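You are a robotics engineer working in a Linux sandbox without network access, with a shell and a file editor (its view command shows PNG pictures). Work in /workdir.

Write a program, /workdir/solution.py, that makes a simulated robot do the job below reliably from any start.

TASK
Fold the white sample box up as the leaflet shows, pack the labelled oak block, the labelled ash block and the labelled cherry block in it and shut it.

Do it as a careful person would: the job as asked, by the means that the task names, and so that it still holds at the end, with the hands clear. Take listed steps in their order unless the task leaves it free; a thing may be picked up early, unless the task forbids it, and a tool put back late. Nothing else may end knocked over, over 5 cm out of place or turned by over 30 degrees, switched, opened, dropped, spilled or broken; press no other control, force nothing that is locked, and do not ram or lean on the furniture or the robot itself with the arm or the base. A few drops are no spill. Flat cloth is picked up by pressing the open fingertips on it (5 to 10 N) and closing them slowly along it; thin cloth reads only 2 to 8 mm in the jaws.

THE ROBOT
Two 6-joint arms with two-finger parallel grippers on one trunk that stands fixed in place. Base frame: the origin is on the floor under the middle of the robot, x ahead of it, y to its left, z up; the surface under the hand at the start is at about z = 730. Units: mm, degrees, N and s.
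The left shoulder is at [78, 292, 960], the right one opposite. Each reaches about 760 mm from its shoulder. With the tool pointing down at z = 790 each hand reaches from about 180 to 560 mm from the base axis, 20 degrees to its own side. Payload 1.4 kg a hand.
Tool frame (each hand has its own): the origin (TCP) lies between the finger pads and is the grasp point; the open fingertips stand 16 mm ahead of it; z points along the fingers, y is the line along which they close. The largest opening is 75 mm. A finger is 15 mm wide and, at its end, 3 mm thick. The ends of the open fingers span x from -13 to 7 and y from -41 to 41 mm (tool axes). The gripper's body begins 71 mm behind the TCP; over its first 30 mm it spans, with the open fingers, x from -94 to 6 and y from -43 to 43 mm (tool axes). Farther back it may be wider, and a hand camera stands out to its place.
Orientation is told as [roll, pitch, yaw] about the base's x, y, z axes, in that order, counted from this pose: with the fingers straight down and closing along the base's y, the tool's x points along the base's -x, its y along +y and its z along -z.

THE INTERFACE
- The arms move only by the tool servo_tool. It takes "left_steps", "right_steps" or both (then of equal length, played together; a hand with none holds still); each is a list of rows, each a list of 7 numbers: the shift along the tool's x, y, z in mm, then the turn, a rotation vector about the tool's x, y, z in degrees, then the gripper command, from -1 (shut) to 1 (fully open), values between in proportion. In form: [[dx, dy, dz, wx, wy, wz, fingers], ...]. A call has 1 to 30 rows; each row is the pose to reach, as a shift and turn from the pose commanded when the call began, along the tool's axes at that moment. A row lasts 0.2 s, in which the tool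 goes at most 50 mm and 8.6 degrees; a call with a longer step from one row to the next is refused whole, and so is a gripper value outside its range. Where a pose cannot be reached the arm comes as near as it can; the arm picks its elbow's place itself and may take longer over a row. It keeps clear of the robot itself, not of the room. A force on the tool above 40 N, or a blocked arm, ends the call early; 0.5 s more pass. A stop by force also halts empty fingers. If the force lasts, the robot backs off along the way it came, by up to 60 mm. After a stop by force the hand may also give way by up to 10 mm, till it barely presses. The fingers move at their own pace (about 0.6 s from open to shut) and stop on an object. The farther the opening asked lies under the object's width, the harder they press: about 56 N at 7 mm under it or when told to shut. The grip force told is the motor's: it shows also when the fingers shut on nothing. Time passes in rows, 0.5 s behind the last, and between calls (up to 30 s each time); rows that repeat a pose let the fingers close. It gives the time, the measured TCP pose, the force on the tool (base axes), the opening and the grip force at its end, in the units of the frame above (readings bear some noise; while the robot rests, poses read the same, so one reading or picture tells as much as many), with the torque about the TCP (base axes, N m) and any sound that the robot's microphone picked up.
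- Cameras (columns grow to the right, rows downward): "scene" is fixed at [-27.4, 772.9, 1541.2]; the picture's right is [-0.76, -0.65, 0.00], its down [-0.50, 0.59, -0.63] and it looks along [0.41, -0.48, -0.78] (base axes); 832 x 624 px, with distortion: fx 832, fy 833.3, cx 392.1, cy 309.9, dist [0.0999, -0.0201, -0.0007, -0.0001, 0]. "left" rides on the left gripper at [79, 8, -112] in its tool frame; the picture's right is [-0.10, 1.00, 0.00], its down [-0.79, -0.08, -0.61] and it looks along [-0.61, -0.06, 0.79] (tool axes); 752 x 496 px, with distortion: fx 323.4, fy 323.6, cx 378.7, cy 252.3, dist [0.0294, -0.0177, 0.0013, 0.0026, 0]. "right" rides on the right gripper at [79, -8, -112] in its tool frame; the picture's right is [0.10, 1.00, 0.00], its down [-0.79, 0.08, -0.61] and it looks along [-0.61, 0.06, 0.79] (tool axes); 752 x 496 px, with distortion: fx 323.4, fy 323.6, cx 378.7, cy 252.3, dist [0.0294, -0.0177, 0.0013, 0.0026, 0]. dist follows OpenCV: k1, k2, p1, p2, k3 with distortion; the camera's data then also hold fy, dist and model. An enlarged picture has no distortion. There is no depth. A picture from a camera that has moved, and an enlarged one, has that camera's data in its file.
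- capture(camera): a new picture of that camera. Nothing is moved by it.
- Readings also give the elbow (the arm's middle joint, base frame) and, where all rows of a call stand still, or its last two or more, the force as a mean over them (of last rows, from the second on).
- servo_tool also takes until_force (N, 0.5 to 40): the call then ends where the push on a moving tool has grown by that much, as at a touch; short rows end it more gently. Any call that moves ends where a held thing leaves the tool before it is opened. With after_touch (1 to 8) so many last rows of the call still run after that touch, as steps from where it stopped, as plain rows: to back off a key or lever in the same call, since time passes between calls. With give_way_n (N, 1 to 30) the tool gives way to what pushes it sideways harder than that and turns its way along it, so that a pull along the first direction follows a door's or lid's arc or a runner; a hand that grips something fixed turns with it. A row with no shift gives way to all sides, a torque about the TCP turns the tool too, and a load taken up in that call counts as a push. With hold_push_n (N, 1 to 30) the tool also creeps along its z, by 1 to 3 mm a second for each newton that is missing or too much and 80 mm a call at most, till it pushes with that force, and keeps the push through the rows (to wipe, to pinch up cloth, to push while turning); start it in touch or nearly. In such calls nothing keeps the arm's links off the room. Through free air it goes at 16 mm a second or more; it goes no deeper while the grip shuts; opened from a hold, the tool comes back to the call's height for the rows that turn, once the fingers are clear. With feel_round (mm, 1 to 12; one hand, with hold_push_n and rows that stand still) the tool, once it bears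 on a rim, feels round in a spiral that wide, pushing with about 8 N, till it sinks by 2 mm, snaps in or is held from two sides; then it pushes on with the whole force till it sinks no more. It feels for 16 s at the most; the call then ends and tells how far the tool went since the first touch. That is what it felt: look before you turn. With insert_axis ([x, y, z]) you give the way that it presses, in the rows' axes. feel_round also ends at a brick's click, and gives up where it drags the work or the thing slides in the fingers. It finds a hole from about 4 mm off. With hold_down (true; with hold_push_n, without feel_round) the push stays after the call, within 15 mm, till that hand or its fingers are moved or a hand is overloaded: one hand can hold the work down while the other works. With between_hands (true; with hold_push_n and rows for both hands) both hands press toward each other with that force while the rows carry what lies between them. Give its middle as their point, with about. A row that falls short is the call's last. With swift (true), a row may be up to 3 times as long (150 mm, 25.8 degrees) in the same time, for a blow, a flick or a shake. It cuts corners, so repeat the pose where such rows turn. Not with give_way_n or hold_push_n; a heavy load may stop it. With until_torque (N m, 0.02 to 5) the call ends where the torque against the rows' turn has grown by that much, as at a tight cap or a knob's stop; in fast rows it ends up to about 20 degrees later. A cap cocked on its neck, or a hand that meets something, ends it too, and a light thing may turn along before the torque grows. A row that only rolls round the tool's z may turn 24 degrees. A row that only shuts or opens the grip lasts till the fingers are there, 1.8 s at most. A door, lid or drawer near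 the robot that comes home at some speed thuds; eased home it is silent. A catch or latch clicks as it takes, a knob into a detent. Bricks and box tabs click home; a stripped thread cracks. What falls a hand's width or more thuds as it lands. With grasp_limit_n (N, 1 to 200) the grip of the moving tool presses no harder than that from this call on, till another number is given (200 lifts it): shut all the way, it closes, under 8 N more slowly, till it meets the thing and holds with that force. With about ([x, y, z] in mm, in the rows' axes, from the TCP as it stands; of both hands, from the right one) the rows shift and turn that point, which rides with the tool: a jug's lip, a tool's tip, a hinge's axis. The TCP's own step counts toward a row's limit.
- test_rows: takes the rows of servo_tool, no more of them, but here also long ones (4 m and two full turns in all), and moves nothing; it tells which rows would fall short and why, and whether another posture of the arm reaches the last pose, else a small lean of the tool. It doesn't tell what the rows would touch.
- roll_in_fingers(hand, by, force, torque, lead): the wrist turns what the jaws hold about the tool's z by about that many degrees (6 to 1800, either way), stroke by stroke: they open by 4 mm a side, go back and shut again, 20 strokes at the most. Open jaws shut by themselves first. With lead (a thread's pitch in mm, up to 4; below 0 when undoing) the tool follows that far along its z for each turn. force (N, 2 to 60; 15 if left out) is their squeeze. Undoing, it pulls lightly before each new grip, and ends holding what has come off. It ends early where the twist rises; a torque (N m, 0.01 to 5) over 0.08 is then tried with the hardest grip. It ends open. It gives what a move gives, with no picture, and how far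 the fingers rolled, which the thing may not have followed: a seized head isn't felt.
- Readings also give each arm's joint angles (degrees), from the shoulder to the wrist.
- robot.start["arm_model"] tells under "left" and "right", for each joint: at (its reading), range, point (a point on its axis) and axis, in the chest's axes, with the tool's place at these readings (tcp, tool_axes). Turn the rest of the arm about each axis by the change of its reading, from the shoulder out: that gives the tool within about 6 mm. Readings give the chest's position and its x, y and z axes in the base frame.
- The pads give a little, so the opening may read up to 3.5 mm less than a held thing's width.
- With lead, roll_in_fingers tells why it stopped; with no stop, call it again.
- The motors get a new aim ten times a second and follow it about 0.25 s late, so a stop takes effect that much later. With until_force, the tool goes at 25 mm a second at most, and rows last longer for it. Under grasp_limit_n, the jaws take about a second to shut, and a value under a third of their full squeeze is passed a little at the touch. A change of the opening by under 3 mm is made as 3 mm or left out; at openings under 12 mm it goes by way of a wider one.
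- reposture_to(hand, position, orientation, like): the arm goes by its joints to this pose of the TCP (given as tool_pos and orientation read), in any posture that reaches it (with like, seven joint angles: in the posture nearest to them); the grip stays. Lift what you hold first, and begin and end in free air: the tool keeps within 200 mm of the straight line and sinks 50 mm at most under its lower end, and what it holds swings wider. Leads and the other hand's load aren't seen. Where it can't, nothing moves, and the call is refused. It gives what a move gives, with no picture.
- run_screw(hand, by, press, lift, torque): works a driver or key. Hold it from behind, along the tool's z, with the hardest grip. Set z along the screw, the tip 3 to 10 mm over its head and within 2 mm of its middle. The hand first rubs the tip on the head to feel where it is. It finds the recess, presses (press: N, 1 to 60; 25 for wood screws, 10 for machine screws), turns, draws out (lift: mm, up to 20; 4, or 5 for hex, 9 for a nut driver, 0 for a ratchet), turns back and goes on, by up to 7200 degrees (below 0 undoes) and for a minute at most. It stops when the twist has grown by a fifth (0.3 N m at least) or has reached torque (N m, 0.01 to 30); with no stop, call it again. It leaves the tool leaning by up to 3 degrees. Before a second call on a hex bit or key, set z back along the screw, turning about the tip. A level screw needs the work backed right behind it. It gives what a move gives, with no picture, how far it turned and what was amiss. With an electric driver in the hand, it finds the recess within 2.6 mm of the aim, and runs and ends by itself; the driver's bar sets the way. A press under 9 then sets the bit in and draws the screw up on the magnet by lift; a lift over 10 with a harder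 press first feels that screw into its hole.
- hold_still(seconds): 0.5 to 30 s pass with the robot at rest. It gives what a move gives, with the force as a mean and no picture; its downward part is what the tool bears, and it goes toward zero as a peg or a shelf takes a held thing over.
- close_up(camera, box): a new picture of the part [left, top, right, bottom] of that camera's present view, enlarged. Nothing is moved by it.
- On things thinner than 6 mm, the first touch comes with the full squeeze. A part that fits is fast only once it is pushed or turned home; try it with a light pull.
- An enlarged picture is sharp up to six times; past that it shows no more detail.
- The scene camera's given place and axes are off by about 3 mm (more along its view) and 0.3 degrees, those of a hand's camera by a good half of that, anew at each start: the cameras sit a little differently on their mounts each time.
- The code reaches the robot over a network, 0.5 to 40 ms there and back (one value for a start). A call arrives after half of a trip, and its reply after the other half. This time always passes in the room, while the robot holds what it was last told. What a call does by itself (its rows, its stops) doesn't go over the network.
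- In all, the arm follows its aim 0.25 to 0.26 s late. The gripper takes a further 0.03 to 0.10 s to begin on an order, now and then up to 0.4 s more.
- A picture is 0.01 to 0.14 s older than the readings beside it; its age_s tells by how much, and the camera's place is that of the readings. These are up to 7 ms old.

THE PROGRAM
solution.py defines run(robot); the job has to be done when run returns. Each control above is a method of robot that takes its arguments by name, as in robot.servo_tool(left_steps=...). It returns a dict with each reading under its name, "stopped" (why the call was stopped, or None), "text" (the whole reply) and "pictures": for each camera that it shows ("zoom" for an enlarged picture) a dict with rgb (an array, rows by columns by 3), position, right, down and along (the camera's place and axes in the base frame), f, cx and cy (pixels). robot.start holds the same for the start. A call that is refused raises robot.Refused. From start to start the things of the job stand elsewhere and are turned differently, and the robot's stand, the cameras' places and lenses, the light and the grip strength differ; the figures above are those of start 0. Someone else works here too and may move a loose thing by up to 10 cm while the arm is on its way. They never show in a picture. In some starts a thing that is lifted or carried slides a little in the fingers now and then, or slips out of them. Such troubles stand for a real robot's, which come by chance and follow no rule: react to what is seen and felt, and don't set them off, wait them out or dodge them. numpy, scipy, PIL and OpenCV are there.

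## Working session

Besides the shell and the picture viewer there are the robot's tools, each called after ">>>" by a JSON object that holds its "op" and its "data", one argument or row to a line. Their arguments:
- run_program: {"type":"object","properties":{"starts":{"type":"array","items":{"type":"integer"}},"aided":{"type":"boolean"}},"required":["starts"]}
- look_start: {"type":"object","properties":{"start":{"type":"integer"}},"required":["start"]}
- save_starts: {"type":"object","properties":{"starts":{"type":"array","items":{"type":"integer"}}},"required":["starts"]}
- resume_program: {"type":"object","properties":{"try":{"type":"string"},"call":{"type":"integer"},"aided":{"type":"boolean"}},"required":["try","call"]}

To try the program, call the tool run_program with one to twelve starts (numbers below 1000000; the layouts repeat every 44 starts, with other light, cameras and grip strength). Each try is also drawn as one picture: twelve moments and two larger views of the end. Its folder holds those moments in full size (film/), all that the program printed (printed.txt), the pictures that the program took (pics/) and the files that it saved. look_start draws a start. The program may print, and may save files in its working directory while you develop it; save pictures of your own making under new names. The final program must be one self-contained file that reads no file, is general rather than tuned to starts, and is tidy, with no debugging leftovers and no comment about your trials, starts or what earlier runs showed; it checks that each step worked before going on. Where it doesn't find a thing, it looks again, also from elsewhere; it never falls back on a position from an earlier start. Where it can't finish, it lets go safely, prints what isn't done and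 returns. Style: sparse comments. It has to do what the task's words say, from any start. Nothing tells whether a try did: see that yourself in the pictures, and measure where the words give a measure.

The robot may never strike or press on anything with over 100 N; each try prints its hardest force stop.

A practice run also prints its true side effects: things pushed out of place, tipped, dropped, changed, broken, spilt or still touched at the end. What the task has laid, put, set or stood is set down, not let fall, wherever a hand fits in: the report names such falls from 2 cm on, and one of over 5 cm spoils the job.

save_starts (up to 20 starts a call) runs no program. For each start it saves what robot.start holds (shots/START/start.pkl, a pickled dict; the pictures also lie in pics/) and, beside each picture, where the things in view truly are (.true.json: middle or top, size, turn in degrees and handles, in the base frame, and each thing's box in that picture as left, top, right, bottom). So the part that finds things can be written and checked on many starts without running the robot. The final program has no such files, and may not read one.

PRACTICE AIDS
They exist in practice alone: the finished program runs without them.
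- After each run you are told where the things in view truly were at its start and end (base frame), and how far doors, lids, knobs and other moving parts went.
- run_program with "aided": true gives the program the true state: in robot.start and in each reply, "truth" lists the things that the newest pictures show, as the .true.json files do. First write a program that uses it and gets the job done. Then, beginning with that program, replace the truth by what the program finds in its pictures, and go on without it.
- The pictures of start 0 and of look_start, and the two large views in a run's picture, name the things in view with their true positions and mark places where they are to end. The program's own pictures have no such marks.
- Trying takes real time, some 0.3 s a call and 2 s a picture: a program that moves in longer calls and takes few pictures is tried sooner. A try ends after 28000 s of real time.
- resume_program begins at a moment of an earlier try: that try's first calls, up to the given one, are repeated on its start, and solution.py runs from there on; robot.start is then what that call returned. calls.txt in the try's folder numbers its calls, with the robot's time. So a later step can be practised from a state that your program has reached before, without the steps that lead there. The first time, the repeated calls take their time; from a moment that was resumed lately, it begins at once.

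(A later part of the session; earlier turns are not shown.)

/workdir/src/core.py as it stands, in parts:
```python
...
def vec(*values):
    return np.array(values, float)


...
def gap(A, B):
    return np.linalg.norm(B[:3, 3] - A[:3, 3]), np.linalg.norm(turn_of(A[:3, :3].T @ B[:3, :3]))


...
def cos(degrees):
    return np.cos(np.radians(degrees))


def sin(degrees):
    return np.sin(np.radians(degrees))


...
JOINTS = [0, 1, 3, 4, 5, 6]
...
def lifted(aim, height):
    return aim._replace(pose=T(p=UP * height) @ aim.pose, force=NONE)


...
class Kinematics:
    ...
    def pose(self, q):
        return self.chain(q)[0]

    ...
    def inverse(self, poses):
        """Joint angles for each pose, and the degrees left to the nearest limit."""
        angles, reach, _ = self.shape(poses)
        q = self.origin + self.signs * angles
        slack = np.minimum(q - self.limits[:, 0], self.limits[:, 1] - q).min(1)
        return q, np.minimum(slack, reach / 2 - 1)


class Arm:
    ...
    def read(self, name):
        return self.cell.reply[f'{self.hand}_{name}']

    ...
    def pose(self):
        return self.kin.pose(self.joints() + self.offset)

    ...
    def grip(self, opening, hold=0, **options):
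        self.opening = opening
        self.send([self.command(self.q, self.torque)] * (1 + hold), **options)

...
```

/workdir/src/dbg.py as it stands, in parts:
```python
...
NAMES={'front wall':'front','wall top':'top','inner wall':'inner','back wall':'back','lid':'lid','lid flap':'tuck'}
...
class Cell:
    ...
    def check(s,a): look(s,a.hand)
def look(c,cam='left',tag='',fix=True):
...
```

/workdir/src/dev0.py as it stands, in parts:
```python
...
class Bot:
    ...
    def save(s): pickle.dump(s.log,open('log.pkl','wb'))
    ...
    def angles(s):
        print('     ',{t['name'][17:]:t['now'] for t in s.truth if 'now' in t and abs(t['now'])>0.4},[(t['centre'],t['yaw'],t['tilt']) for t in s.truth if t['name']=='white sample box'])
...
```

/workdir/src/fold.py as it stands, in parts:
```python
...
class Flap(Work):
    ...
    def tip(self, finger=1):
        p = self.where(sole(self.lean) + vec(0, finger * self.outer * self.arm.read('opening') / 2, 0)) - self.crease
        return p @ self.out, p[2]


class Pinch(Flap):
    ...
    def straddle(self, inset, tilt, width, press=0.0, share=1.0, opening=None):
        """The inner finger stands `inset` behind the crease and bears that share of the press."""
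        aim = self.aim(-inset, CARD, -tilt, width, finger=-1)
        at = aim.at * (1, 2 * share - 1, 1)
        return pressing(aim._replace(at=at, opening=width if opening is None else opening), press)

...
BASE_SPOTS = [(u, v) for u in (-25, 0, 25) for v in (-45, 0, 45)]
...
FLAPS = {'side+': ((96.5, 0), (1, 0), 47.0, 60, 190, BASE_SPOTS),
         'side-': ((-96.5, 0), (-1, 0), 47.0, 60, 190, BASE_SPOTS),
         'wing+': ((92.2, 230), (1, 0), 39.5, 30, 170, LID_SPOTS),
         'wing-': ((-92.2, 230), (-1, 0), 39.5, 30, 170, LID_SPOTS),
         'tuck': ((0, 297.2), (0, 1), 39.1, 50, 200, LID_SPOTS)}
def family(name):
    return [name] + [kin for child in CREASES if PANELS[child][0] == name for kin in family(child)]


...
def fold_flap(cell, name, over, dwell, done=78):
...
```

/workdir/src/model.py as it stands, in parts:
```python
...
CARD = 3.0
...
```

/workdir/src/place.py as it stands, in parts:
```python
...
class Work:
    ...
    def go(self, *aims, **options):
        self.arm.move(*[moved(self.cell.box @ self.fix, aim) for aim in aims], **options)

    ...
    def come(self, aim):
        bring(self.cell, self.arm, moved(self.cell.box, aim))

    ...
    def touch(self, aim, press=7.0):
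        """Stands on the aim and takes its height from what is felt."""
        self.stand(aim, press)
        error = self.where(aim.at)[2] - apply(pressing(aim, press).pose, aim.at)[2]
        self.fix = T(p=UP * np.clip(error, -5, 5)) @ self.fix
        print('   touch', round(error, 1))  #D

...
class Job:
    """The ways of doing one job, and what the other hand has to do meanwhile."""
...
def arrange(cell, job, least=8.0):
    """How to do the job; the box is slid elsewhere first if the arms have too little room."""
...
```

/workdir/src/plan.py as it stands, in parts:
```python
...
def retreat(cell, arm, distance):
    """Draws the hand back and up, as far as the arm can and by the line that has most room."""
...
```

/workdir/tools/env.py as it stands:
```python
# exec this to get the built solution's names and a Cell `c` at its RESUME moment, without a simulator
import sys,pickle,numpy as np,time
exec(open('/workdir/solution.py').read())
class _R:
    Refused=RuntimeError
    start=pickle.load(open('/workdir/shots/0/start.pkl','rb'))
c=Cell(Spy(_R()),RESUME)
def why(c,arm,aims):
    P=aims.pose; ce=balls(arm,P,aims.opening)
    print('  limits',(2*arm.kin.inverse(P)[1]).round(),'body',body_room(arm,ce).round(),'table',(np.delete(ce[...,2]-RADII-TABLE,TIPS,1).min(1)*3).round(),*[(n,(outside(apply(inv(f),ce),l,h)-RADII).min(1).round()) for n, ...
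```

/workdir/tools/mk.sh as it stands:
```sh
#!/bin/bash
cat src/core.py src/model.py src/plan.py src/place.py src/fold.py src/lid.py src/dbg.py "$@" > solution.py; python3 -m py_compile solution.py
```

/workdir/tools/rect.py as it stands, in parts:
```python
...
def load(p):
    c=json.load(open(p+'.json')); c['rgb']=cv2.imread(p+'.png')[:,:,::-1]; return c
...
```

>>> {"op": "resume_program", "data": {
  "try": "057_start0",
  "call": 422,
  "aided": true
}}

```text
start 0: the program ran to its end; ended at 1087 s after 147 calls; force stops 0; side effects: sample box lid is still touched; picture: runs/066_start0/film.png
truly, at the start (base frame, mm): white sample box middle [336.0, 246.0, 731.0], turned -7.0 degrees; labelled oak block middle [517.0, -143.0, 751.0], turned 71.0 degrees; white sample box inside top [336.0, 248.0, 733.0], turned -7.0 degrees; labelled ash block middle [441.0, -117.0, 751.0], turned 71.0 degrees; labelled cherry block middle [366.0, -90.0, 751.0], turned 71.0 degrees; order board middle [441.0, -117.0, 736.0], turned 71.0 degrees; white sample box inner wall middle [317.0, 82.0, 731.0], turned to 0.0 degrees (shut 90.0, open 0.0); white sample box front wall middle [324.0, 136.0, 731.0], turned to -0.0 degrees (shut 90.0, open 0.0); white sample box wall top middle [320.0, 109.0, 731.0], turned to -0.0 degrees (shut 90.0, open 0.0); white sample box left front ear middle [204.0, 148.0, 731.0], turned to -0.0 degrees (shut 90.0, open 0.0); white sample box left side middle [216.0, 260.0, 731.0], turned to 0.0 degrees (shut 90.0, open 0.0); white sample box right front ear middle [443.0, 121.0, 731.0], turned to -0.0 degrees (shut 90.0, open 0.0); white sample box right side middle [456.0, 232.0, 731.0], turned to 0.0 degrees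 (shut 90.0, open 0.0); white sample box back wall middle [349.0, 356.0, 731.0], turned to -0.0 degrees (shut 90.0, open 0.0); white sample box left back ear middle [229.0, 369.0, 731.0], turned to 0.0 degrees (shut 90.0, open 0.0); white sample box right back ear middle [469.0, 342.0, 731.0], turned to 0.0 degrees (shut 90.0, open 0.0)
truly, at the end (base frame, mm): white sample box middle [371.0, 173.0, 732.0], turned 2.0 degrees; labelled oak block middle [517.0, -143.0, 751.0], turned 71.0 degrees; white sample box inside top [371.0, 174.0, 733.0], turned 2.0 degrees; labelled ash block middle [441.0, -117.0, 751.0], turned 71.0 degrees; labelled cherry block middle [366.0, -90.0, 751.0], turned 71.0 degrees; white sample box right lid wing middle [472.0, 396.0, 740.0], turned to 25.6 degrees (shut 90.0, open 0.0); white sample box lid middle [364.0, 389.0, 731.0], turned to 0.1 degrees (shut 90.0, open 0.0); white sample box lid flap middle [360.0, 490.0, 732.0], turned to 0.2 degrees (shut 90.0, open 0.0); white sample box right back ear middle [437.0, 260.0, 755.0], turned to 87.1 degrees (shut 90.0, open 0.0); white sample box back wall middle [367.0, 283.0, 732.0], turned to -0.1 degrees (shut 90.0, open 0.0); white sample box left lid wing middle [256.0, 388.0, 742.0], turned to 32.8 degrees (shut 90.0, open 0.0); white sample box left back ear middle [298.0, 258.0, 756.0], turned to 80.2 degrees (shut 90.0, open 0.0); white sample box right side middle [467.0, 176.0, 756.0], turned to 91.6 degrees (shut 90.0, open 0.0); box leaflet middle [661.0, 278.0, 863.0], turned -94.0 degrees; white sample box left side middle [274.0, 170.0, 756.0], turned to 88.7 degrees (shut 90.0, open 0.0); white sample box inner wall middle [374.0, 93.0, 757.0], turned to 98.6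 degrees (shut 90.0, open 0.0)
truly, parts that move: white sample box inner wall turns from 90 (shut) to 0 (open) degrees: 0 at the start, 0 to 110.3 on the way, 98.6 at the end; white sample box front wall turns from 90 (shut) to 0 (open) degrees: -0 at the start, -0 to 90.7 on the way, 89.5 at the end; white sample box wall top turns from 90 (shut) to 0 (open) degrees: -0 at the start, -0 to 98.2 on the way, 80.4 at the end; white sample box left front ear turns from 90 (shut) to 0 (open) degrees: -0 at the start, -0 to 100.3 on the way, 89.6 at the end; white sample box left side turns from 90 (shut) to 0 (open) degrees: 0 at the start, 0 to 90.4 on the way, 88.7 at the end; white sample box right front ear turns from 90 (shut) to 0 (open) degrees: -0 at the start, -0 to 94.3 on the way, 89.6 at the end; white sample box right side turns from 90 (shut) to 0 (open) degrees: 0 at the start, 0 to 91.6 on the way, 91.6 at the end; white sample box back wall turns from 90 (shut) to 0 (open) degrees: -0 at the start, -0.7 to 1.3 on the way, -0.1 at the end
112 t30 w29 a 61.0 w 47.0 4.3 in [-20.1  -0.5] out [19.3 25.1] tilt 33 [373.0, 175.0]
   dwell a 61.1 w 47.0 4.3 in [-20.1  -0.5] out [19.3 25.1] tilt 33 [373.0, 175.0]
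505  -wing=33 (374, 174, 732, -1, 0)
score 27 Curl left [ 92.2 230.    0. ] 0 [-0. -1.  0.] 0
   touch -1.8
   shut a 0.3 w 61.8 13.7 in [-21.8   0.1] out [39.9 -2.3] tilt -2 [375.0, 175.0]
   9 t3 w61 a 8.2 w 61.4 12.2 in [-22.7   0.2] out [38.6  3. ] tilt 3 [375.0, 175.0]
   19 t9 w61 a 17.3 w 61.0 8.9 in [-25.6  -0.5] out [34.8  8.1] tilt 8 [375.0, 175.0]
   28 t15 w60 a 6.0 w 23.8 0.2 in [-21.6   0.4] out [1.6 5.3] tilt 12 [376.0, 175.0]
   38 t21 w58 a 6.0 w 0.0 31.9 in [-21.3   0.4] out [-21.3   0.4] tilt 0 [377.0, 175.0]
   48 t27 w57 a 6.0 w 0.0 31.6 in [-24.1  -0.8] out [-24.1  -0.8] tilt 0 [377.0, 175.0]
   dwell a 6.0 w 0.0 31.6 in [-24.1  -0.8] out [-24.1  -0.8] tilt 0 [377.0, 175.0]
527  +wing=6 (376, 175, 732, -1, 0)
score 26 Curl left [ 92.2 230.    0. ] 0 [-0. -1.  0.] 0
   touch -1.9
   shut a 7.3 w 61.4 12.5 in [-21.2   0.4] out [40.2 -1.7] tilt -2 [376.0, 175.0]
   16 t3 w60 a 16.2 w 61.0 9.9 in [-22.1   0.7] out [38.8  4.3] tilt 3 [376.0, 175.0]
   27 t10 w59 a 25.9 w 60.0 4.9 in [-25.1  -0.5] out [34.1  8.8] tilt 9 [376.0, 175.0]
   37 t17 w58 a 34.4 w 53.9 7.5 in [-23.5  -0.3] out [28.4 14.2] tilt 16 [376.0, 175.0]
   48 t23 w56 a 38.3 w 47.3 8.2 in [-21.8  -0.4] out [21.8 17.8] tilt 23 [374.0, 175.0]
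   dwell a 38.3 w 47.3 8.2 in [-21.8  -0.4] out [21.8 17.8] tilt 23 [374.0, 175.0]
545  +wing=17 (374, 174, 732, 0, 0)
score 27 Curl left [ 92.2 230.    0. ] 0 [-0. -1.  0.] 0
   touch -1.3
   shut a 17.2 w 61.8 10.9 in [-25.1  -0.3] out [36.6 -2.7] tilt -2 [374.0, 174.0]
   27 t3 w60 a 25.6 w 61.0 6.5 in [-25.7   0.1] out [35.2  3. ] tilt 3 [374.0, 174.0]
   38 t9 w58 a 35.3 w 57.4 5.8 in [-27.2  -0.5] out [29.6  7.7] tilt 8 [373.0, 174.0]
   48 t15 w56 a 44.7 w 52.1 9.7 in [-27.3  -0.9] out [23.1 12.3] tilt 15 [373.0, 174.0]
   59 t22 w53 a 51.5 w 47.6 5.8 in [-26.3  -0.9] out [18.2 15.9] tilt 21 [372.0, 174.0]
   69 t28 w50 a 53.5 w 41.0 4.6 in [-24.6  -0.8] out [12.  17.7] tilt 27 [371.0, 173.0]
   80 t30 w46 a 25.6 w 44.9 0.1 in [-25.1  -1.2] out [14.  20.8] tilt 29 [371.0, 173.0]
   90 t30 w40 a 25.6 w 36.7 0.1 in [-24.9  -1.2] out [ 7.2 16.7] tilt 29 [371.0, 173.0]
  !! 568 stopped in row 4 (left hand): the arm was blocked (hand on something outside); the commanded pose is now the measured one {}
TROUBLE the left arm was stopped
569  +wing=26 (371, 173, 732, 2, 0)
```

```bash
cd /workdir; cat runs/066_start0/printed.txt | head -70; ls runs/066_start0/pics | head -100 | tr '\n' ' '
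```

```text
   carry left 2.3 32.0
435  front=90 inner=99 -be=80 -side=89 +be=87 +fe=90 +side=92 wall top=80 (375, 173, 732, 0, 0)
score 12 Curl left [-92.2 260.    0. ] 0 [-0. -1.  0.] 0
   touch -0.3
   shut a 0.5 w 62.9 20.3 in [-23.3  -0.4] out [39.6 -2.3] tilt -2 [374.0, 173.0]
   9 t3 w62 a 8.7 w 62.6 9.5 in [-23.7  -0. ] out [38.8  3.6] tilt 3 [374.0, 173.0]
   19 t9 w62 a 18.5 w 62.0 6.7 in [-24.5  -0.1] out [36.7  9.8] tilt 9 [374.0, 173.0]
   28 t15 w61 a 4.5 w 41.9 0.1 in [-23.5   0.1] out [17.2 10.3] tilt 14 [374.0, 174.0]
   38 t21 w59 a 4.5 w 0.0 30.9 in [-19.7   0.1] out [-19.7   0.1] tilt 0 [372.0, 176.0]
   48 t26 w58 a 4.5 w 0.0 31.3 in [-20.9  -0.1] out [-20.9  -0.1] tilt 0 [372.0, 176.0]
   dwell a 4.5 w 0.0 31.3 in [-20.9  -0.1] out [-20.9  -0.1] tilt 0 [372.0, 176.0]
457  -fe=90 -wing=4 (373, 176, 731, 0, 0)
score 13 Curl left [-92.2 260.    0. ] 0 [-0. -1.  0.] 0
   touch -0.4
   shut a 4.6 w 66.1 6.4 in [-23.4  -0.3] out [42.7 -2. ] tilt -2 [372.0, 176.0]
   15 t3 w65 a 12.2 w 62.5 18.4 in [-20.6  -0. ] out [41.7  5.2] tilt 5 [372.0, 176.0]
   26 t10 w64 a 22.1 w 61.7 6.3 in [-21.7   0.2] out [38.9 11.7] tilt 11 [372.0, 176.0]
   37 t16 w62 a 31.5 w 58.4 10.3 in [-20.5   0.2] out [35.3 17.5] tilt 17 [372.0, 176.0]
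   48 t22 w60 a 39.7 w 54.6 9.1 in [-18.6   0.3] out [31.5 22. ] tilt 23 [373.0, 176.0]
   dwell a 39.7 w 54.6 9.1 in [-18.6   0.3] out [31.5 22. ] tilt 23 [373.0, 176.0]
475  -wing=18 
score 13 Curl left [-92.2 260.    0. ] 0 [-0. -1.  0.] 0
   touch -0.3
   shut a 18.2 w 64.7 8.1 in [-24.7  -0.5] out [40.  -1.8] tilt -1 [373.0, 176.0]
   28 t3 w63 a 27.2 w 62.3 11.2 in [-24.6   0. ] out [37.6  4.1] tilt 4 [373.0, 176.0]
   38 t9 w61 a 37.6 w 58.9 11.5 in [-23.4   0. ] out [34.7 10.1] tilt 10 [373.0, 176.0]
   49 t14 w59 a 46.3 w 54.5 7.7 in [-22.1   0.1] out [30.4 14.7] tilt 16 [373.0, 176.0]
   59 t20 w56 a 55.3 w 50.8 7.3 in [-21.3  -0. ] out [26.  18.7] tilt 22 [373.0, 175.0]
   70 t26 w52 a 62.4 w 46.8 6.8 in [-20.7  -0.1] out [20.9 21.3] tilt 27 [373.0, 175.0]
   80 t30 w48 a 58.7 w 47.5 8.4 in [-19.2  -0.2] out [21.2 24.6] tilt 32 [373.0, 175.0]
   91 t30 w42 a 59.3 w 47.4 6.6 in [-20.1  -0. ] out [20.2 24.9] tilt 32 [373.0, 175.0]
   101 t30 w36 a 60.4 w 47.2 5.7 in [-19.6  -0.4] out [20.1 25.1] tilt 33 [373.0, 175.0]
   112 t30 w29 a 61.0 w 47.0 4.3 in [-20.1  -0.5] out [19.3 25.1] tilt 33 [373.0, 175.0]
   dwell a 61.1 w 47.0 4.3 in [-20.1  -0.5] out [19.3 25.1] tilt 33 [373.0, 175.0]
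505  -wing=33 (374, 174, 732, -1, 0)
score 27 Curl left [ 92.2 230.    0. ] 0 [-0. -1.  0.] 0
   touch -1.8
   shut a 0.3 w 61.8 13.7 in [-21.8   0.1] out [39.9 -2.3] tilt -2 [375.0, 175.0]
   9 t3 w61 a 8.2 w 61.4 12.2 in [-22.7   0.2] out [38.6  3. ] tilt 3 [375.0, 175.0]
   19 t9 w61 a 17.3 w 61.0 8.9 in [-25.6  -0.5] out [34.8  8.1] tilt 8 [375.0, 175.0]
   28 t15 w60 a 6.0 w 23.8 0.2 in [-21.6   0.4] out [1.6 5.3] tilt 12 [376.0, 175.0]
   38 t21 w58 a 6.0 w 0.0 31.9 in [-21.3   0.4] out [-21.3   0.4] tilt 0 [377.0, 175.0]
   48 t27 w57 a 6.0 w 0.0 31.6 in [-24.1  -0.8] out [-24.1  -0.8] tilt 0 [377.0, 175.0]
   dwell a 6.0 w 0.0 31.6 in [-24.1  -0.8] out [-24.1  -0.8] tilt 0 [377.0, 175.0]
527  +wing=6 (376, 175, 732, -1, 0)
score 26 Curl left [ 92.2 230.    0. ] 0 [-0. -1.  0.] 0
   touch -1.9
   shut a 7.3 w 61.4 12.5 in [-21.2   0.4] out [40.2 -1.7] tilt -2 [376.0, 175.0]
   16 t3 w60 a 16.2 w 61.0 9.9 in [-22.1   0.7] out [38.8  4.3] tilt 3 [376.0, 175.0]
   27 t10 w59 a 25.9 w 60.0 4.9 in [-25.1  -0.5] out [34.1  8.8] tilt 9 [376.0, 175.0]
   37 t17 w58 a 34.4 w 53.9 7.5 in [-23.5  -0.3] out [28.4 14.2] tilt 16 [376.0, 175.0]
   48 t23 w56 a 38.3 w 47.3 8.2 in [-21.8  -0.4] out [21.8 17.8] tilt 23 [374.0, 175.0]
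   dwell a 38.3 w 47.3 8.2 in [-21.8  -0.4] out [21.8 17.8] tilt 23 [374.0, 175.0]
545  +wing=17 (374, 174, 732, 0, 0)
score 27 Curl left [ 92.2 230.    0. ] 0 [-0. -1.  0.] 0
   touch -1.3
   shut a 17.2 w 61.8 10.9 in [-25.1  -0.3] out [36.6 -2.7] tilt -2 [374.0, 174.0]
   27 t3 w60 a 25.6 w 61.0 6.5 in [-25.7   0.1] out [35.2  3. ] tilt 3 [374.0, 174.0]
   38 t9 w58 a 35.3 w 57.4 5.8 in [-27.2  -0.5] out [29.6  7.7] tilt 8 [373.0, 174.0]
   48 t15 w56 a 44.7 w 52.1 9.7 in [-27.3  -0.9] out [23.1 12.3] tilt 15 [373.0, 174.0]
   59 t22 w53 a 51.5 w 47.6 5.8 in [-26.3  -0.9] out [18.2 15.9] tilt 21 [372.0, 174.0]
   69 t28 w50 a 53.5 w 41.0 4.6 in [-24.6  -0.8] out [12.  17.7] tilt 27 [371.0, 173.0]
   80 t30 w46 a 25.6 w 44.9 0.1 in [-25.1  -1.2] out [14.  20.8] tilt 29 [371.0, 173.0]
   90 t30 w40 a 25.6 w 36.7 0.1 in [-24.9  -1.2] out [ 7.2 16.7] tilt 29 [371.0, 173.0]
  !! 568 stopped in row 4 (left hand): the arm was blocked (hand on something outside); the commanded pose is now the measured one {}
TROUBLE the left arm was stopped
569  +wing=26 (371, 173, 732, 2, 0)
483_right.json 483_right.png 496_left.json 496_left.png 505_left.json 505_left.png 507_left.json 507_left.png 509_left.json 509_left.png 511_left.json 511_left.png 513_left.json 513_left.png 515_left.json 515_left.png 517_left.json 517_left.png 519_left.json 519_left.png 525_left.json 525_left.png 527_left.json 527_left.png 529_left.json 529_left.png 531_left.json 531_left.png 533_left.json 533_left.png 535_left.json 535_left.png 537_left.json 537_left.png 545_left.json 545_left.png 547_left.json 547_left.png 550_left.json 550_left.png 552_left.json 552_left.png 554_left.json 554_left.png 556_left.json 556_left.png 558_left.json 558_left.png 560_left.json 560_left.png 562_left.json 562_left.png 564_left.json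 564_left.png 566_left.json 566_left.png 568_left.json 568_left.png 576_left.json 576_left.png 578_left.json 578_left.png 580_left.json 580_left.png 582_left.json 582_left.png 584_left.json 584_left.png 586_left.json 586_left.png 588_left.json 588_left.png 590_left.json 590_left.png 597_left.json 597_left.png 599_left.json 599_left.png 601_left.json 601_left.png 603_left.json 603_left.png 605_left.json 605_left.png 607_left.json 607_left.png 609_left.json 609_left.png 617_left.json 617_left.png 619_left.json 619_left.png 621_left.json 621_left.png 623_left.json 623_left.png 625_left.json 625_left.png 627_left.json 627_left.png 
```

```bash
cd /workdir; cat tools/last.sh; cat tools/mont.py | head -30; python3 - <<'E'
from PIL import Image
fs=['607','611','615','617','619','621','623','625','627']
import os
ims=[Image.open(f'runs/066_start0/pics/{f}_left.png').crop((190,120,570,420)) for f in fs if os.path.exists(f'runs/066_start0/pics/{f}_left.png')]
W=Image.new('RGB',(380*4,300*2))
for i,im in enumerate(ims[:8]): W.paste(im,(380*(i%4),300*(i//4)))
W.save('view/a.jpg',quality=85)
E
```

```text
#!/bin/bash
# last.sh cols width [sed selection] : montage of the newest run's pictures
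d=${RUN:-$(ls -d runs/* | tail -1)}; rm -f view/a.jpg
python3 tools/mont.py view/a.jpg $1 $2 $(ls $d/pics/*.png | grep -v /000_ | sort -V | sed -n "${3:-p}")
import sys
from PIL import Image, ImageDraw
def mont(files,out,cols=3,w=640):
    ims=[Image.open(f).convert('RGB') for f in files]
    h=max(int(i.height*w/i.width) for i in ims)
    rows=(len(ims)+cols-1)//cols
    W=Image.new('RGB',(w*cols,h*rows))
    for k,(i,f) in enumerate(zip(ims,files)):
        i=i.resize((w,int(i.height*w/i.width)),Image.LANCZOS)
        ImageDraw.Draw(i).text((3,3),f.split('/')[-1],fill=(255,0,255))
        W.paste(i,((k%cols)*w,(k//cols)*h))
    W.save(out,quality=90)
if __name__=='__main__':
    mont(sys.argv[4:],sys.argv[1],int(sys.argv[2]),int(sys.argv[3]))
```

View /workdir/view/a.jpg

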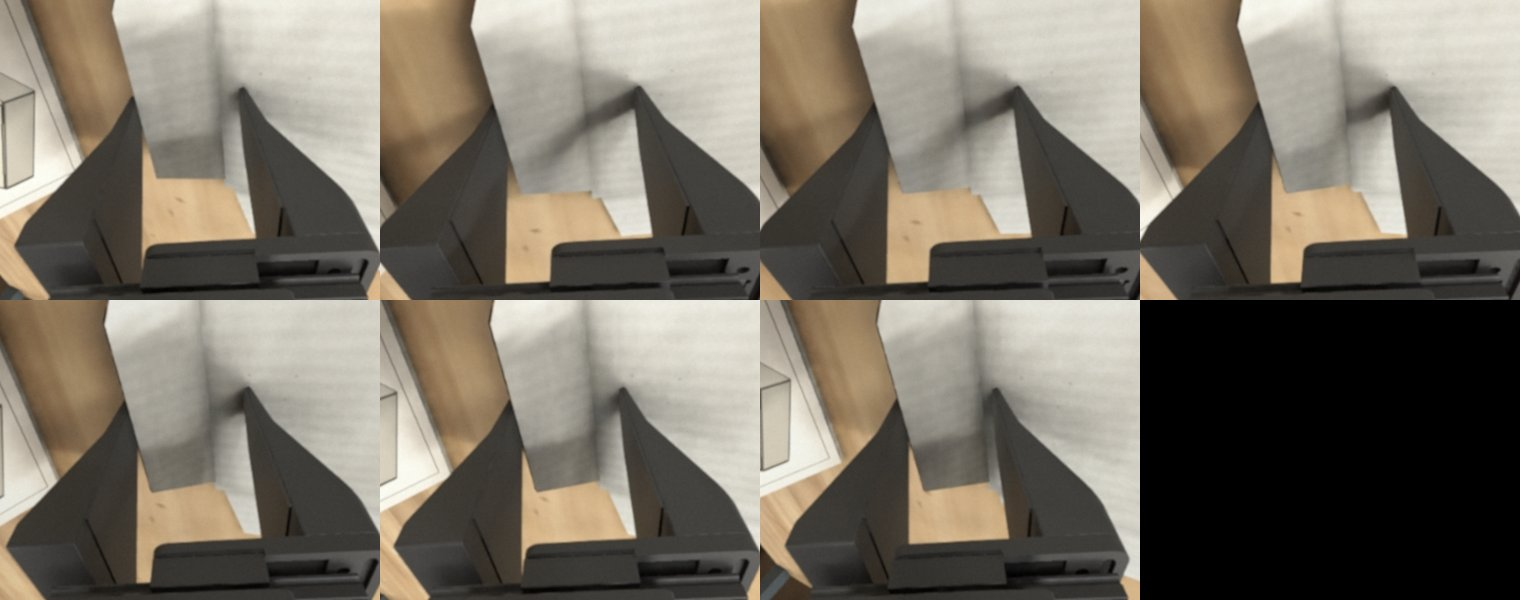

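```bash
cd /workdir; tail -32 runs/066_start0/calls.txt | cut -c1-150; cat exp/e31.py exp/e30.py; cat exp/e28.py
```

```text
538 1054.0 s servo_tool
539 1054.0 s capture
540 1055.9 s servo_tool
541 1055.9 s capture
542 1059.4 s hold_still
543 1059.5 s capture
544 1063.2 s servo_tool
545 1063.2 s capture
546 1064.2 s servo_tool
547 1065.9 s servo_tool
548 1067.2 s servo_tool
549 1068.5 s servo_tool
550 1071.7 s servo_tool
551 1073.2 s servo_tool
552 1075.1 s servo_tool
553 1075.1 s capture
554 1076.5 s servo_tool
555 1076.5 s capture
556 1077.8 s servo_tool
557 1077.8 s capture
558 1079.2 s servo_tool
559 1079.2 s capture
560 1081.0 s servo_tool
561 1081.0 s capture
562 1082.4 s servo_tool
563 1082.4 s capture
564 1083.8 s servo_tool
565 1083.8 s capture
566 1085.1 s servo_tool
567 1085.1 s capture
568 1087.0 s servo_tool
569 1087.0 s capture
RESUME=('064_start0',739)
class Push(Work):
    def __init__(s,c,a,u,turn,head):
        super().__init__(c,a); s.u,s.turn,s.head=u,turn,head; s.cost=abs(u)/10+abs(turn)/5
    def behind(s,angle,gap=0.,M=0.):
        back=min(90,angle); along=vec(0,cos(angle),sin(angle)); normal=vec(0,sin(angle),-cos(angle))
        corner=vec(s.u,86.5+48.2*cos(back),1.5+48.2*sin(back))+163*along+1.5*normal
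        lean=np.interp(angle,(30,110),(-24,0)); R=rv((lean,s.turn,0))@leaning(s.head,0)
        tip=corner+22*(R[:,2] if angle<90+lean else -along)+vec(0,gap,0)+4*normal
        at=TIP; r=163 if angle>90 else 211
        return Aim(placed(tip,R,at),-normal*M/r,at,0.)
    def outline(s):
        st=s.behind(23,25); return [lifted(st,40),st]+[s.behind(a) for a in(60,95,125,150,180)]
def main(c):
    moving=family('back')
    works=[Push(c,c.arms['left'],u,t,h) for u in(-30,0,30) for t in(0,-15,15) for h in(0,30,60,90,120,150,180)]
    sweep=[{'back':b,'lid':l} for b,l in((45,0),(90,0),(90,35))]
    holds=Holds([Aim(placed((u,-83.2,42),leaning(h,l),NONE),NONE,NONE,28.) for u in(-55,0,55) for h in(0,180) for l in(-45,-30,-15,0,15,30,45)],5.,slice(0,5),card_points({**c.angles,'back':90,'lid':35},moving))
    ch=arrange(c,Job(c,works,moving,sweep,holds),-3); w=ch.work; hold=ch.holds[0]; a=w.arm
    print(w.u,w.turn,w.head); H=Work(c,c.other(a)); th=c.angles['back']
    def say(tag):
        look(c,'scene',tag,fix=False); print('     tip',np.round(w.where(TIP),1),pushes(c,a),c.heard)
    w.come(w.outline()[0])
    H.come(lifted(hold,45)); H.go(lifted(hold,25),lifted(hold,0),step=15,ease=True); H.arm.grip(0.,grasp_limit_n=40); H.go(pressing(hold,5)._replace(opening=0.))
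    w.go(w.behind(th,25),w.behind(th,3),step=12)
    w.go(*[w.behind(x,0,min(220,60+5*(x-th))) for x in np.arange(th,96,5)],step=25); say('93')
    w.go(*[w.behind(x,0,220) for x in np.linspace(96,125,6)],step=15); say('125')
    H.go(lifted(hold,0)._replace(opening=0.)); H.go(lifted(hold,0),hold=1); H.go(lifted(hold,32),moved(T(p=vec(0,-160,0)),lifted(hold,40)))
    for x0,x1 in((125,145),(145,160),(160,170),(170,180)):
        w.go(*[w.behind(x,0,220) for x in np.linspace(x0,x1,6)[1:]],step=15); say(str(x1))
    w.go(pressing(w.behind(180),12),hold=20); say('pressed')
    w.go(lifted(w.behind(180),4),lifted(w.behind(180),20),lifted(w.behind(180),70),step=5); say('off')
    c.robot.hold_still(seconds=20); look(c,((0,0,40),170))
RESUME=('062_start0',672)
def pack(c,block,u):
    a=c.arms['right']; board=c.obstacles.pop('board'); opts=[]
    card=c.card()
    for head in(90,-90):
        for lean in(0,-12,12,-24,24,-36,36):
            G=placed((0,0,-2),leaning(head,lean),sole(lean))
            for turn in(90,-90):
                P=np.array([block@T(rv((0,0,turn)))@G,c.box@T(p=(u,2,12))@G]); P=np.r_[P,T(p=UP*70)@P]
                m=min(room(c,a,P,60).min(),2*apart(balls(a,P[1:2],48),card)[0]+20)
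                opts.append((capped(m)-abs(lean)/4,P))
    c.obstacles['board']=board
    s,P=max(opts,key=lambda o:o[0]); print('pack',round(s),P[1][:3,2],P[1][:3,0])
    pick,put=Aim(P[0],opening=66.),Aim(P[1],opening=0.)
    bring(c,a,lifted(pick,70)); a.move(lifted(pick,22),ease=True); a.settle(); a.move(pick,step=10,ease=True)
    a.grip(0.,hold=2,grasp_limit_n=30); print('  held',a.read('opening'),a.read('grasp_force')); a.laden=True
    a.move(lifted(pick,70)._replace(opening=0.)); a.opening=0.
    a.move(lifted(put,75),ease=True); a.settle(); a.move(lifted(put,8),step=15,ease=True); a.settle(); a.move(pressing(put,4),step=3,hold=1)
    a.laden=False; w=a.read('opening')+8
    a.move(put._replace(opening=w),hold=2); a.move(lifted(put,75)._replace(opening=w),step=12)
def main(c):
    a=c.arms['left']; H=Work(c,c.arms['right']); hold=Aim(placed((-50,-83.2,34),leaning(0,30),NONE),NONE,NONE,36.)
    H.go(lifted(hold,0)._replace(opening=0.)); H.go(lifted(hold,0),hold=1); H.go(lifted(hold,45))
    park(c,a); look(c,'right'); c.check(carry(c,flat_pose(345,125,0))); park(c,a)
    for (x,y),u in (((517,-143),52),((366,-90),-52),((441,-117),0)):
        pack(c,flat_pose(x,y,71,751),u); look(c,'right')
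    park(c,c.arms['right']); look(c,((0,0,40),170))
    for t in c.robot.log[-1]['truth']:
        if 'block' in t['name']: print(t['name'],apply(inv(c.box),t['centre']),t['yaw'],t['tilt'])
RESUME=('058_start0',659)
class Lift(Work):
    def __init__(s,c,a,side,flip):
        super().__init__(c,a); s.side,s.R=side,leaning(90*flip,0); s.cost=0
    def grasped(s,a,opening=0.):
        b=min(a*0.9,88); F=panel_frames({'back':b,'lid':a-b})['lid']
        return Aim(placed(apply(F,(s.side*92.2,228,31)),rv((0.25*a-8,0,0))@s.R,NONE),NONE,NONE,opening)
    def outline(s):
        st=s.grasped(0,36); return [lifted(st,50),st,s.grasped(50,3),s.grasped(92,3)]
def main(c):
    moving=family('back')
    lifts=[Lift(c,a,sd,fl) for a in c.arms.values() for sd in(1,-1) for fl in(-1,)]
    sweep=[{'back':b,'lid':l} for b,l in((45,5),(90,10),(90,35))]
    tops=[Aim(placed((u,-83.2,34),leaning(h,l),NONE),NONE,NONE,36.) for u in(-50,) for h in(0,) for l in(30,)]
    ch=arrange(c,Job(c,lifts,moving,sweep,Holds(tops,5.,slice(None),card_points({**c.angles,'back':90,'lid':30},moving))),0); w=ch.work; hold=ch.holds[0]; a=w.arm
    print(w.side)
    H=Work(c,c.other(a))
    w.come(w.outline()[0])
    H.come(lifted(hold,50)); H.go(lifted(hold,25),lifted(hold,0),step=15,ease=True); H.arm.grip(0.,grasp_limit_n=40); H.go(pressing(hold,5)._replace(opening=0.))
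    def say(tag):
        look(c,'scene',tag,fix=False); print('     tip',np.round(w.where(TIP),1),pushes(c,a),c.heard)
    w.go(w.grasped(0,36),step=12,ease=True); a.grip(0.,hold=1,grasp_limit_n=14)
    w.go(*[w.grasped(x) for x in np.linspace(0,92,21)[1:]],hold=15); say('100')
    w.go(*[w.grasped(x) for x in (80,70,60,50)]); loose=w.grasped(50,30); w.go(loose,loose,loose._replace(pose=backed(loose.pose,70))); say('rest')
    th=c.angles['back']+c.angles['lid']
    if th<25: return
    works=[Lid(c,a,(0,86.5),(0,1),212,sh,fl,le,10) for sh in(-45,) for fl in(-1,) for le in(0,)]
    ch=Job(c,works,moving).rate(c.box); tell(c,ch); w=ch.work
    a.opening=60.; travel(c,a,c.box@lifted(w.behind(th,gap=30),60).pose)
    w.go(w.behind(th,gap=30),step=15)
    w.go(*[w.behind(x) for x in np.arange(th,116,6)],step=25); say('112')
    w.go(*[w.behind(x) for x in np.linspace(112,124,4)[1:]],step=15); say('124')
    H.go(lifted(hold,0)._replace(opening=0.)); H.go(lifted(hold,0),hold=1); H.go(lifted(hold,35),moved(T(p=vec(0,-200,0)),lifted(hold,90)))
    for x0,x1 in((124,145),(145,160),(160,170),(170,180)):
        w.go(*[w.behind(x) for x in np.linspace(x0,x1,6)[1:]],step=15); say(str(x1))
    w.go(pressing(w.behind(180),12),hold=20); say('pressed')
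    w.go(lifted(w.behind(180),4),lifted(w.behind(180),20),lifted(w.behind(180),70),step=5); say('off')
    c.robot.hold_still(seconds=10); look(c,((0,0,40),170))
```

```bash
cd /workdir
cat > exp/e33.py <<'E'
RESUME=('066_start0',545)
class Curl(Pinch):
    def outline(s):
        inset,wide=s.WIDTH-s.length,s.WIDTH+8
        return [lifted(s.straddle(inset,0,wide),45),s.straddle(inset,-3,wide,s.PRESS),s.straddle(inset,22,s.WIDTH-10,s.PRESS)]
    def run(s,a0,name,N=21):
        L,wide=s.length,74.; inset=min(s.WIDTH-L*cos(a0),42); c=s.cell
        def say(tag):
            c.robot.capture(camera=s.arm.hand); tr={NAMES.get(t['name'][17:]):t.get('now') for t in c.robot.log[-1]['truth']}; b=[t for t in c.robot.log[-1]['truth'] if t['name']=='white sample box']
            o,i=s.tip(),s.tip(-1); print('  ',tag,'a',tr.get(name),'w',s.arm.read('opening'),s.arm.read('grasp_force'),'in',np.round(i,1),b and b[0]['centre'][:2])
        s.come(lifted(s.straddle(inset,0,wide),45))
        s.touch(s.straddle(inset,-np.degrees(CARD/wide),wide,share=0.5),12)
        level=np.degrees((s.tip()[1]-s.tip(-1)[1]+CARD)/wide)
        def flat(width,press,opening=None): return s.straddle(inset,level-np.degrees(CARD/width),width,press,0.85,opening)
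        s.go(flat(wide,N)); s.go(flat(s.WIDTH,N,0),hold=6,grasp_limit_n=8)
        held=s.arm.read('opening'); foot=-s.tip(-1)[0]; back=held-L*cos(a0)-1.5*sin(a0)
        def geo(a): return vec(back+L*cos(a)+1.5*sin(a),L*sin(a)-1.5)
        E=geo(a0); t0=-np.degrees(CARD/held); bite=E[1]*cos(t0)-E[0]*sin(t0); aims=[]
        for x in np.arange(a0+4,100,4):
            E=geo(x); t=np.degrees(np.arctan2(E[1],E[0])-np.arcsin(bite/np.linalg.norm(E))); w=E@vec(cos(t),sin(t))
            aim=s.straddle(foot,level+t,w,N,min(1,0.85+(x-a0)/20),0)
            aims.append(aim._replace(force=aim.force-3*s.out*min(1,(t+3)/15)))
            if t>20: break
        s.go(*aims,hold=2 if a0>27 else 14); say('%d t%d w%d'%(x,t,w))
        if a0>27:
            ws=np.linspace(s.arm.read('opening'),3,7)[1:]
            s.go(*[s.straddle(np.interp(k,(3,ws[0]),(5,foot)),level+20,k,np.interp(k,(3,ws[0]),(6,N))) for k in ws],grasp_limit_n=40); say('closing')
            s.go(s.straddle(5,level+20,3,6,opening=0),hold=18); say('shut')
            s.go(s.straddle(3,level,3,4,opening=0),lifted(s.straddle(3,level,3,opening=40),3),lifted(s.straddle(3,0,3,opening=50),55))
        else:
            s.go(s.straddle(foot+1,t,w+6,8),s.straddle(foot+1,t/2,wide,5),lifted(s.straddle(foot+1,0,wide),6),lifted(s.straddle(foot-8,0,wide),55))
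def curl(c,name):
    crease,out,length,span,moment,_=FLAPS[name]
    for k in range(4):
        a0=max(0,c.angles[name])
        if a0>48: return
        works=[Curl(c,arm,crease,out,length,sh,fl,0) for arm in c.arms.values() for sh in np.linspace(-span,span,3) for fl in(1,-1)]
        w=arrange(c,Job(c,works,family(name)),3).work
        w.run(a0,name); c.check(w.arm)
def main(c):
    look(c,'left')
    curl(c,'wing-')
    curl(c,'wing+')
    fold_flap(c,'tuck',172,5,done=94)
E
tools/mk.sh exp/e33.py
```

```text
(no output)
```

>>> {"op": "resume_program", "data": {
  "try": "066_start0",
  "call": 545,
  "aided": true
}}

```text
start 0: the program ran to its end; ended at 1134 s after 34 calls; force stops 0; side effects: none; picture: runs/067_start0/film.png
truly, at the start (base frame, mm): white sample box middle [336.0, 246.0, 731.0], turned -7.0 degrees; labelled oak block middle [517.0, -143.0, 751.0], turned 71.0 degrees; white sample box inside top [336.0, 248.0, 733.0], turned -7.0 degrees; labelled ash block middle [441.0, -117.0, 751.0], turned 71.0 degrees; labelled cherry block middle [366.0, -90.0, 751.0], turned 71.0 degrees; order board middle [441.0, -117.0, 736.0], turned 71.0 degrees; white sample box inner wall middle [317.0, 82.0, 731.0], turned to 0.0 degrees (shut 90.0, open 0.0); white sample box front wall middle [324.0, 136.0, 731.0], turned to -0.0 degrees (shut 90.0, open 0.0); white sample box wall top middle [320.0, 109.0, 731.0], turned to -0.0 degrees (shut 90.0, open 0.0); white sample box left front ear middle [204.0, 148.0, 731.0], turned to -0.0 degrees (shut 90.0, open 0.0); white sample box left side middle [216.0, 260.0, 731.0], turned to 0.0 degrees (shut 90.0, open 0.0); white sample box right front ear middle [443.0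, 121.0, 731.0], turned to -0.0 degrees (shut 90.0, open 0.0); white sample box right side middle [456.0, 232.0, 731.0], turned to 0.0 degrees (shut 90.0, open 0.0); white sample box back wall middle [349.0, 356.0, 731.0], turned to -0.0 degrees (shut 90.0, open 0.0); white sample box left back ear middle [229.0, 369.0, 731.0], turned to 0.0 degrees (shut 90.0, open 0.0); white sample box right back ear middle [469.0, 342.0, 731.0], turned to 0.0 degrees (shut 90.0, open 0.0)
truly, at the end (base frame, mm): white sample box middle [377.0, 174.0, 732.0], turned 1.0 degrees; labelled oak block middle [517.0, -143.0, 751.0], turned 71.0 degrees; white sample box inside top [377.0, 175.0, 733.0], turned 1.0 degrees; labelled ash block middle [441.0, -117.0, 751.0], turned 71.0 degrees; labelled cherry block middle [366.0, -90.0, 751.0], turned 71.0 degrees; white sample box right lid wing middle [480.0, 395.0, 741.0], turned to 32.5 degrees (shut 90.0, open 0.0); white sample box lid middle [372.0, 390.0, 731.0], turned to 0.0 degrees (shut 90.0, open 0.0); white sample box lid flap middle [370.0, 491.0, 732.0], turned to 0.1 degrees (shut 90.0, open 0.0); white sample box right back ear middle [444.0, 260.0, 755.0], turned to 87.0 degrees (shut 90.0, open 0.0); white sample box back wall middle [374.0, 284.0, 732.0], turned to -0.0 degrees (shut 90.0, open 0.0); white sample box left lid wing middle [271.0, 391.0, 748.0], turned to 59.5 degrees (shut 90.0, open 0.0); white sample box left back ear middle [304.0, 260.0, 756.0], turned to 80.2 degrees (shut 90.0, open 0.0); white sample box right side middle [472.0, 176.0, 756.0], turned to 91.6 degrees (shut 90.0, open 0.0); box leaflet middle [661.0, 278.0, 863.0], turned -94.0 degrees; white sample box left side middle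 [280.0, 171.0, 756.0], turned to 88.7 degrees (shut 90.0, open 0.0); white sample box inner wall middle [378.0, 94.0, 757.0], turned to 98.6 degrees (shut 90.0, open 0.0)
truly, parts that move: white sample box inner wall turns from 90 (shut) to 0 (open) degrees: 0 at the start, 0 to 98.7 on the way, 98.6 at the end; white sample box front wall turns from 90 (shut) to 0 (open) degrees: -0 at the start, -0 to 89.5 on the way, 89.5 at the end; white sample box wall top turns from 90 (shut) to 0 (open) degrees: -0 at the start, -0 to 80.4 on the way, 80.4 at the end; white sample box left front ear turns from 90 (shut) to 0 (open) degrees: -0 at the start, -0 to 89.6 on the way, 89.6 at the end; white sample box left side turns from 90 (shut) to 0 (open) degrees: 0 at the start, 0 to 88.7 on the way, 88.7 at the end; white sample box right front ear turns from 90 (shut) to 0 (open) degrees: -0 at the start, -0 to -0 on the way, -0 at the end; white sample box right side turns from 90 (shut) to 0 (open) degrees: 0 at the start, 0 to 91.6 on the way, 91.6 at the end; white sample box back wall turns from 90 (shut) to 0 (open) degrees: -0 at the start, -0.7 to 0.2 on the way, -0 at the end
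546  inner=99 -be=80 -wing=33 -side=89 +be=87 +wing=17 +side=92 (374, 174, 732, 0, 0)
score 12 Curl left [-92.2 260.    0. ] 0 [-0. -1.  0.] 0
   touch -0.7
   84 t21 w45 a 115.6 w 24.6 7.5 in [-25.5   0.5] [374.0, 174.0]
   closing a 105.7 w 3.5 3.8 in [-11.3   2.6] [380.0, 174.0]
   shut a 108.1 w 2.3 33.9 in [-10.8   2.5] [380.0, 175.0]
561  -wing=60 wall top=80 (379, 175, 732, 0, 0)
score 26 Curl left [ 92.2 230.    0. ] 0 [-0. -1.  0.] 0
   touch -1.6
   57 t20 w55 a 49.9 w 48.8 7.5 in [-23.7  -0.8] [378.0, 174.0]
570  +wing=24 (377, 174, 732, 1, 0)
score 27 Curl left [ 92.2 230.    0. ] 0 [-0.  1.  0.] 0
   touch -0.9
  !! 578 stopped in row 25 (left hand): the arm was blocked (hand on something outside); the commanded pose is now the measured one {}
TROUBLE the left arm was stopped
579  +wing=32
```

```bash
cd /workdir; cat tools/lead.py; cat tools/jl.py; python3 - <<'E'
import pickle,numpy as np
exec(open('tools/env.py').read())
L=pickle.load(open('runs/067_start0/log.pkl','rb'))
k=c.arms['left'].kin
for i in list(range(552,556))+list(range(564,569))+list(range(573,578)):
    d=L[i]
    if 'left_joint angles' not in d: continue
    q=np.array(d['left_joint angles'])[JOINTS]; S=d['arms']['left']['sent']; P=k.pose(q)
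    print(i+1,np.round(gap(P,S)),np.round(S[:3,3]-P[:3,3]),np.round(k.inverse(S[None])[0][0]-q,1),d['left_force'],d['left_opening'],d['left_grasp_force'],np.round(P[:3,2],2))
E
```

```text
import sys,pickle,glob,numpy as np
G={}; exec(open('/workdir/src/core.py').read(),G); globals().update(G)
np.set_printoptions(suppress=True,linewidth=170,precision=1)
st=pickle.load(open('/workdir/shots/0/start.pkl','rb')); K={h:Kinematics(st['arm_model'][h],vec(0,0,960)) for h in('left','right')}
for f in sorted(glob.glob('runs/02[4-9]*/log.pkl')):
    L=pickle.load(open(f,'rb'))
    if not L or 'arms' not in L[0]: continue
    best=(0,)
    for i,d in enumerate(L):
        for h in K:
            if 'sent' not in d['arms'][h] or h+'_joint angles' not in d: continue
            q=np.array(d[h+'_joint angles'])[JOINTS]; S=d['arms'][h]['sent']; dq=K[h].inverse(S[None])[0][0]-q
            g=gap(S,K[h].pose(q))
            if d.get('stopped') and h in d['stopped']:
                p=[x for x in L[:i] if h+'_joint angles' in x][-1]; qp=np.array(p[h+'_joint angles'])[JOINTS]; Sp=p['arms'][h]['sent']
                print(f[5:8],i+1,h,d['stopped'][:50],'before',np.round(gap(Sp,K[h].pose(qp))),K[h].inverse(Sp[None])[0][0]-qp,'end',np.round(gap(S,K[h].pose(qp))),K[h].inverse(S[None])[0][0]-qp)
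            elif not d.get('stopped') and g[0]>best[0] and not(i and L[i-1].get('stopped')): best=(round(g[0]),round(g[1]),dq,i+1,h)
    print(f[5:8],'max ok',best)
import sys,pickle
exec(open('src/core.py').read())
np.set_printoptions(suppress=True,linewidth=190,precision=2,formatter={'float':'{:5.2f}'.format})
st=pickle.load(open('shots/0/start.pkl','rb')); h=sys.argv[4] if len(sys.argv)>4 else 'left'; K=Kinematics(st['arm_model'][h],vec(0,0,960))
L=pickle.load(open(sys.argv[1]+'/log.pkl','rb'))
for i in range(int(sys.argv[2])-1,int(sys.argv[3])):
    d=L[i]
    if not d['kind'].startswith('servo'): continue
    a=d['arms'][h]; q=np.array(d[h+'_joint angles'])[JOINTS]; qc=K.solve(a['sent'],q)[0]
    print(i+1,'lead',qc-q,'err',q-a['q'],'side',a['side'].round().astype(int))
553 [38.  8.] [-28.  -2. -25.] [ 0.6  4.7  1.4 -1.7  6.8  1. ] [-1.4, 1.4, 23.3] 62.5 8.1 [ 0. -0. -1.]
554 [53. 10.] [ 29.  23. -39.] [  0.2   3.9   0.3 -13.1   2.3   2.4] [-5.6, -3.6, 21.9] 24.6 7.5 [-0.4 -0.  -0.9]
556 [12.  2.] [-0.  9. -8.] [-0.6  0.5  0.7 -2.8  1.7  0.2] [5.0, -0.3, 4.7] 3.5 3.8 [-0.3 -0.  -0.9]
565 [62.  5.] [-15.   5. -60.] [ 0.3  6.6  2.3 -7.3  4.1  1.2] [-6.6, -1.1, 22.8] 73.6 0.1 [-0.1 -0.  -1. ]
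566 [54.  5.] [-20.   9. -50.] [-0.2  4.9  3.  -5.8  4.7  0.5] [4.1, 0.3, 18.8] 63.4 10.8 [-0.1 -0.  -1. ]
567 [102.  18.] [-86. -15. -52.] [-0.7  5.4  3.8  8.1  5.5 -2.6] [6.5, -0.3, 17.5] 48.8 7.5 [ 0.3  0.  -0.9]
569 [9. 1.] [ 6. -2.  7.] [ 0.6 -0.7 -0.7  0.2  0.4  0.6] [6.9, 3.8, -2.1] 74.5 0.1 [-0. -0. -1.]
574 [4. 1.] [ 0.  1. -4.] [ 0.1  0.9 -0.4 -0.2  0.5  0.2] [0.1, 0.1, 0.2] 74.5 0.0 [-0.1 -0.  -1. ]
575 [48.  6.] [-27. -11. -38.] [ 0.   4.5  2.  -0.9 -2.4 -0.3] [-1.7, -0.3, 16.9] 74.2 0.1 [-0.1 -0.  -1. ]
576 [63.  7.] [-22. -19. -56.] [ 0.1  6.8  1.9 -4.  -4.9 -1. ] [-2.1, -0.3, 23.0] 73.8 0.1 [-0.1 -0.  -1. ]
577 [55.  7.] [-25. -17. -46.] [-0.1  5.   2.8 -3.  -4.7 -1.4] [-0.1, -0.9, 18.0] 61.4 10.2 [-0. -0. -1.]
578 [136.  26.] [-118.  -30.  -61.] [-0.8  5.3  4.5 15.2 -4.7  1.5] [2.3, -0.1, -0.7] 42.2 0.0 [ 0.4  0.  -0.9]
```

```bash
cd /workdir
sed -i "s/RESUME=('066_start0',545)/RESUME=('067_start0',570)/; s/grasp_limit_n=8)/grasp_limit_n=4.5 if a0>3 else 8)/; s/for k in range(4):/for k in range(6):/; s/if t>20: break/if t>(20 if a0>3 else 10): break/" exp/e33.py
python3 - <<'E'
s=open('exp/e33.py').read()
s=s.replace("w.run(a0,name); c.check(w.arm)","""try: w.run(a0,name)
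        except Trouble as e: print(e); w.arm.grip(74.); retreat(c,w.arm,60)
        c.check(w.arm)""")
s=s.replace("    fold_flap(c,'tuck',172,5,done=94)","""    curl(c,'tuck')
    FLAPS['tuck']=FLAPS['tuck'][:5]+(BASE_SPOTS,)
    fold_flap(c,'tuck',172,5,done=94)""")
s=s.replace("held=s.arm.read('opening');","print('   shut',s.arm.read('opening'),s.arm.read('grasp_force')); held=s.arm.read('opening');").replace("s.go(flat(s.WIDTH,N,0),hold=6","s.go(flat(s.WIDTH,N,0),hold=9")
open('exp/e33.py','w').write(s)
E
tools/mk.sh exp/e33.py
```

```text
(no output)
```

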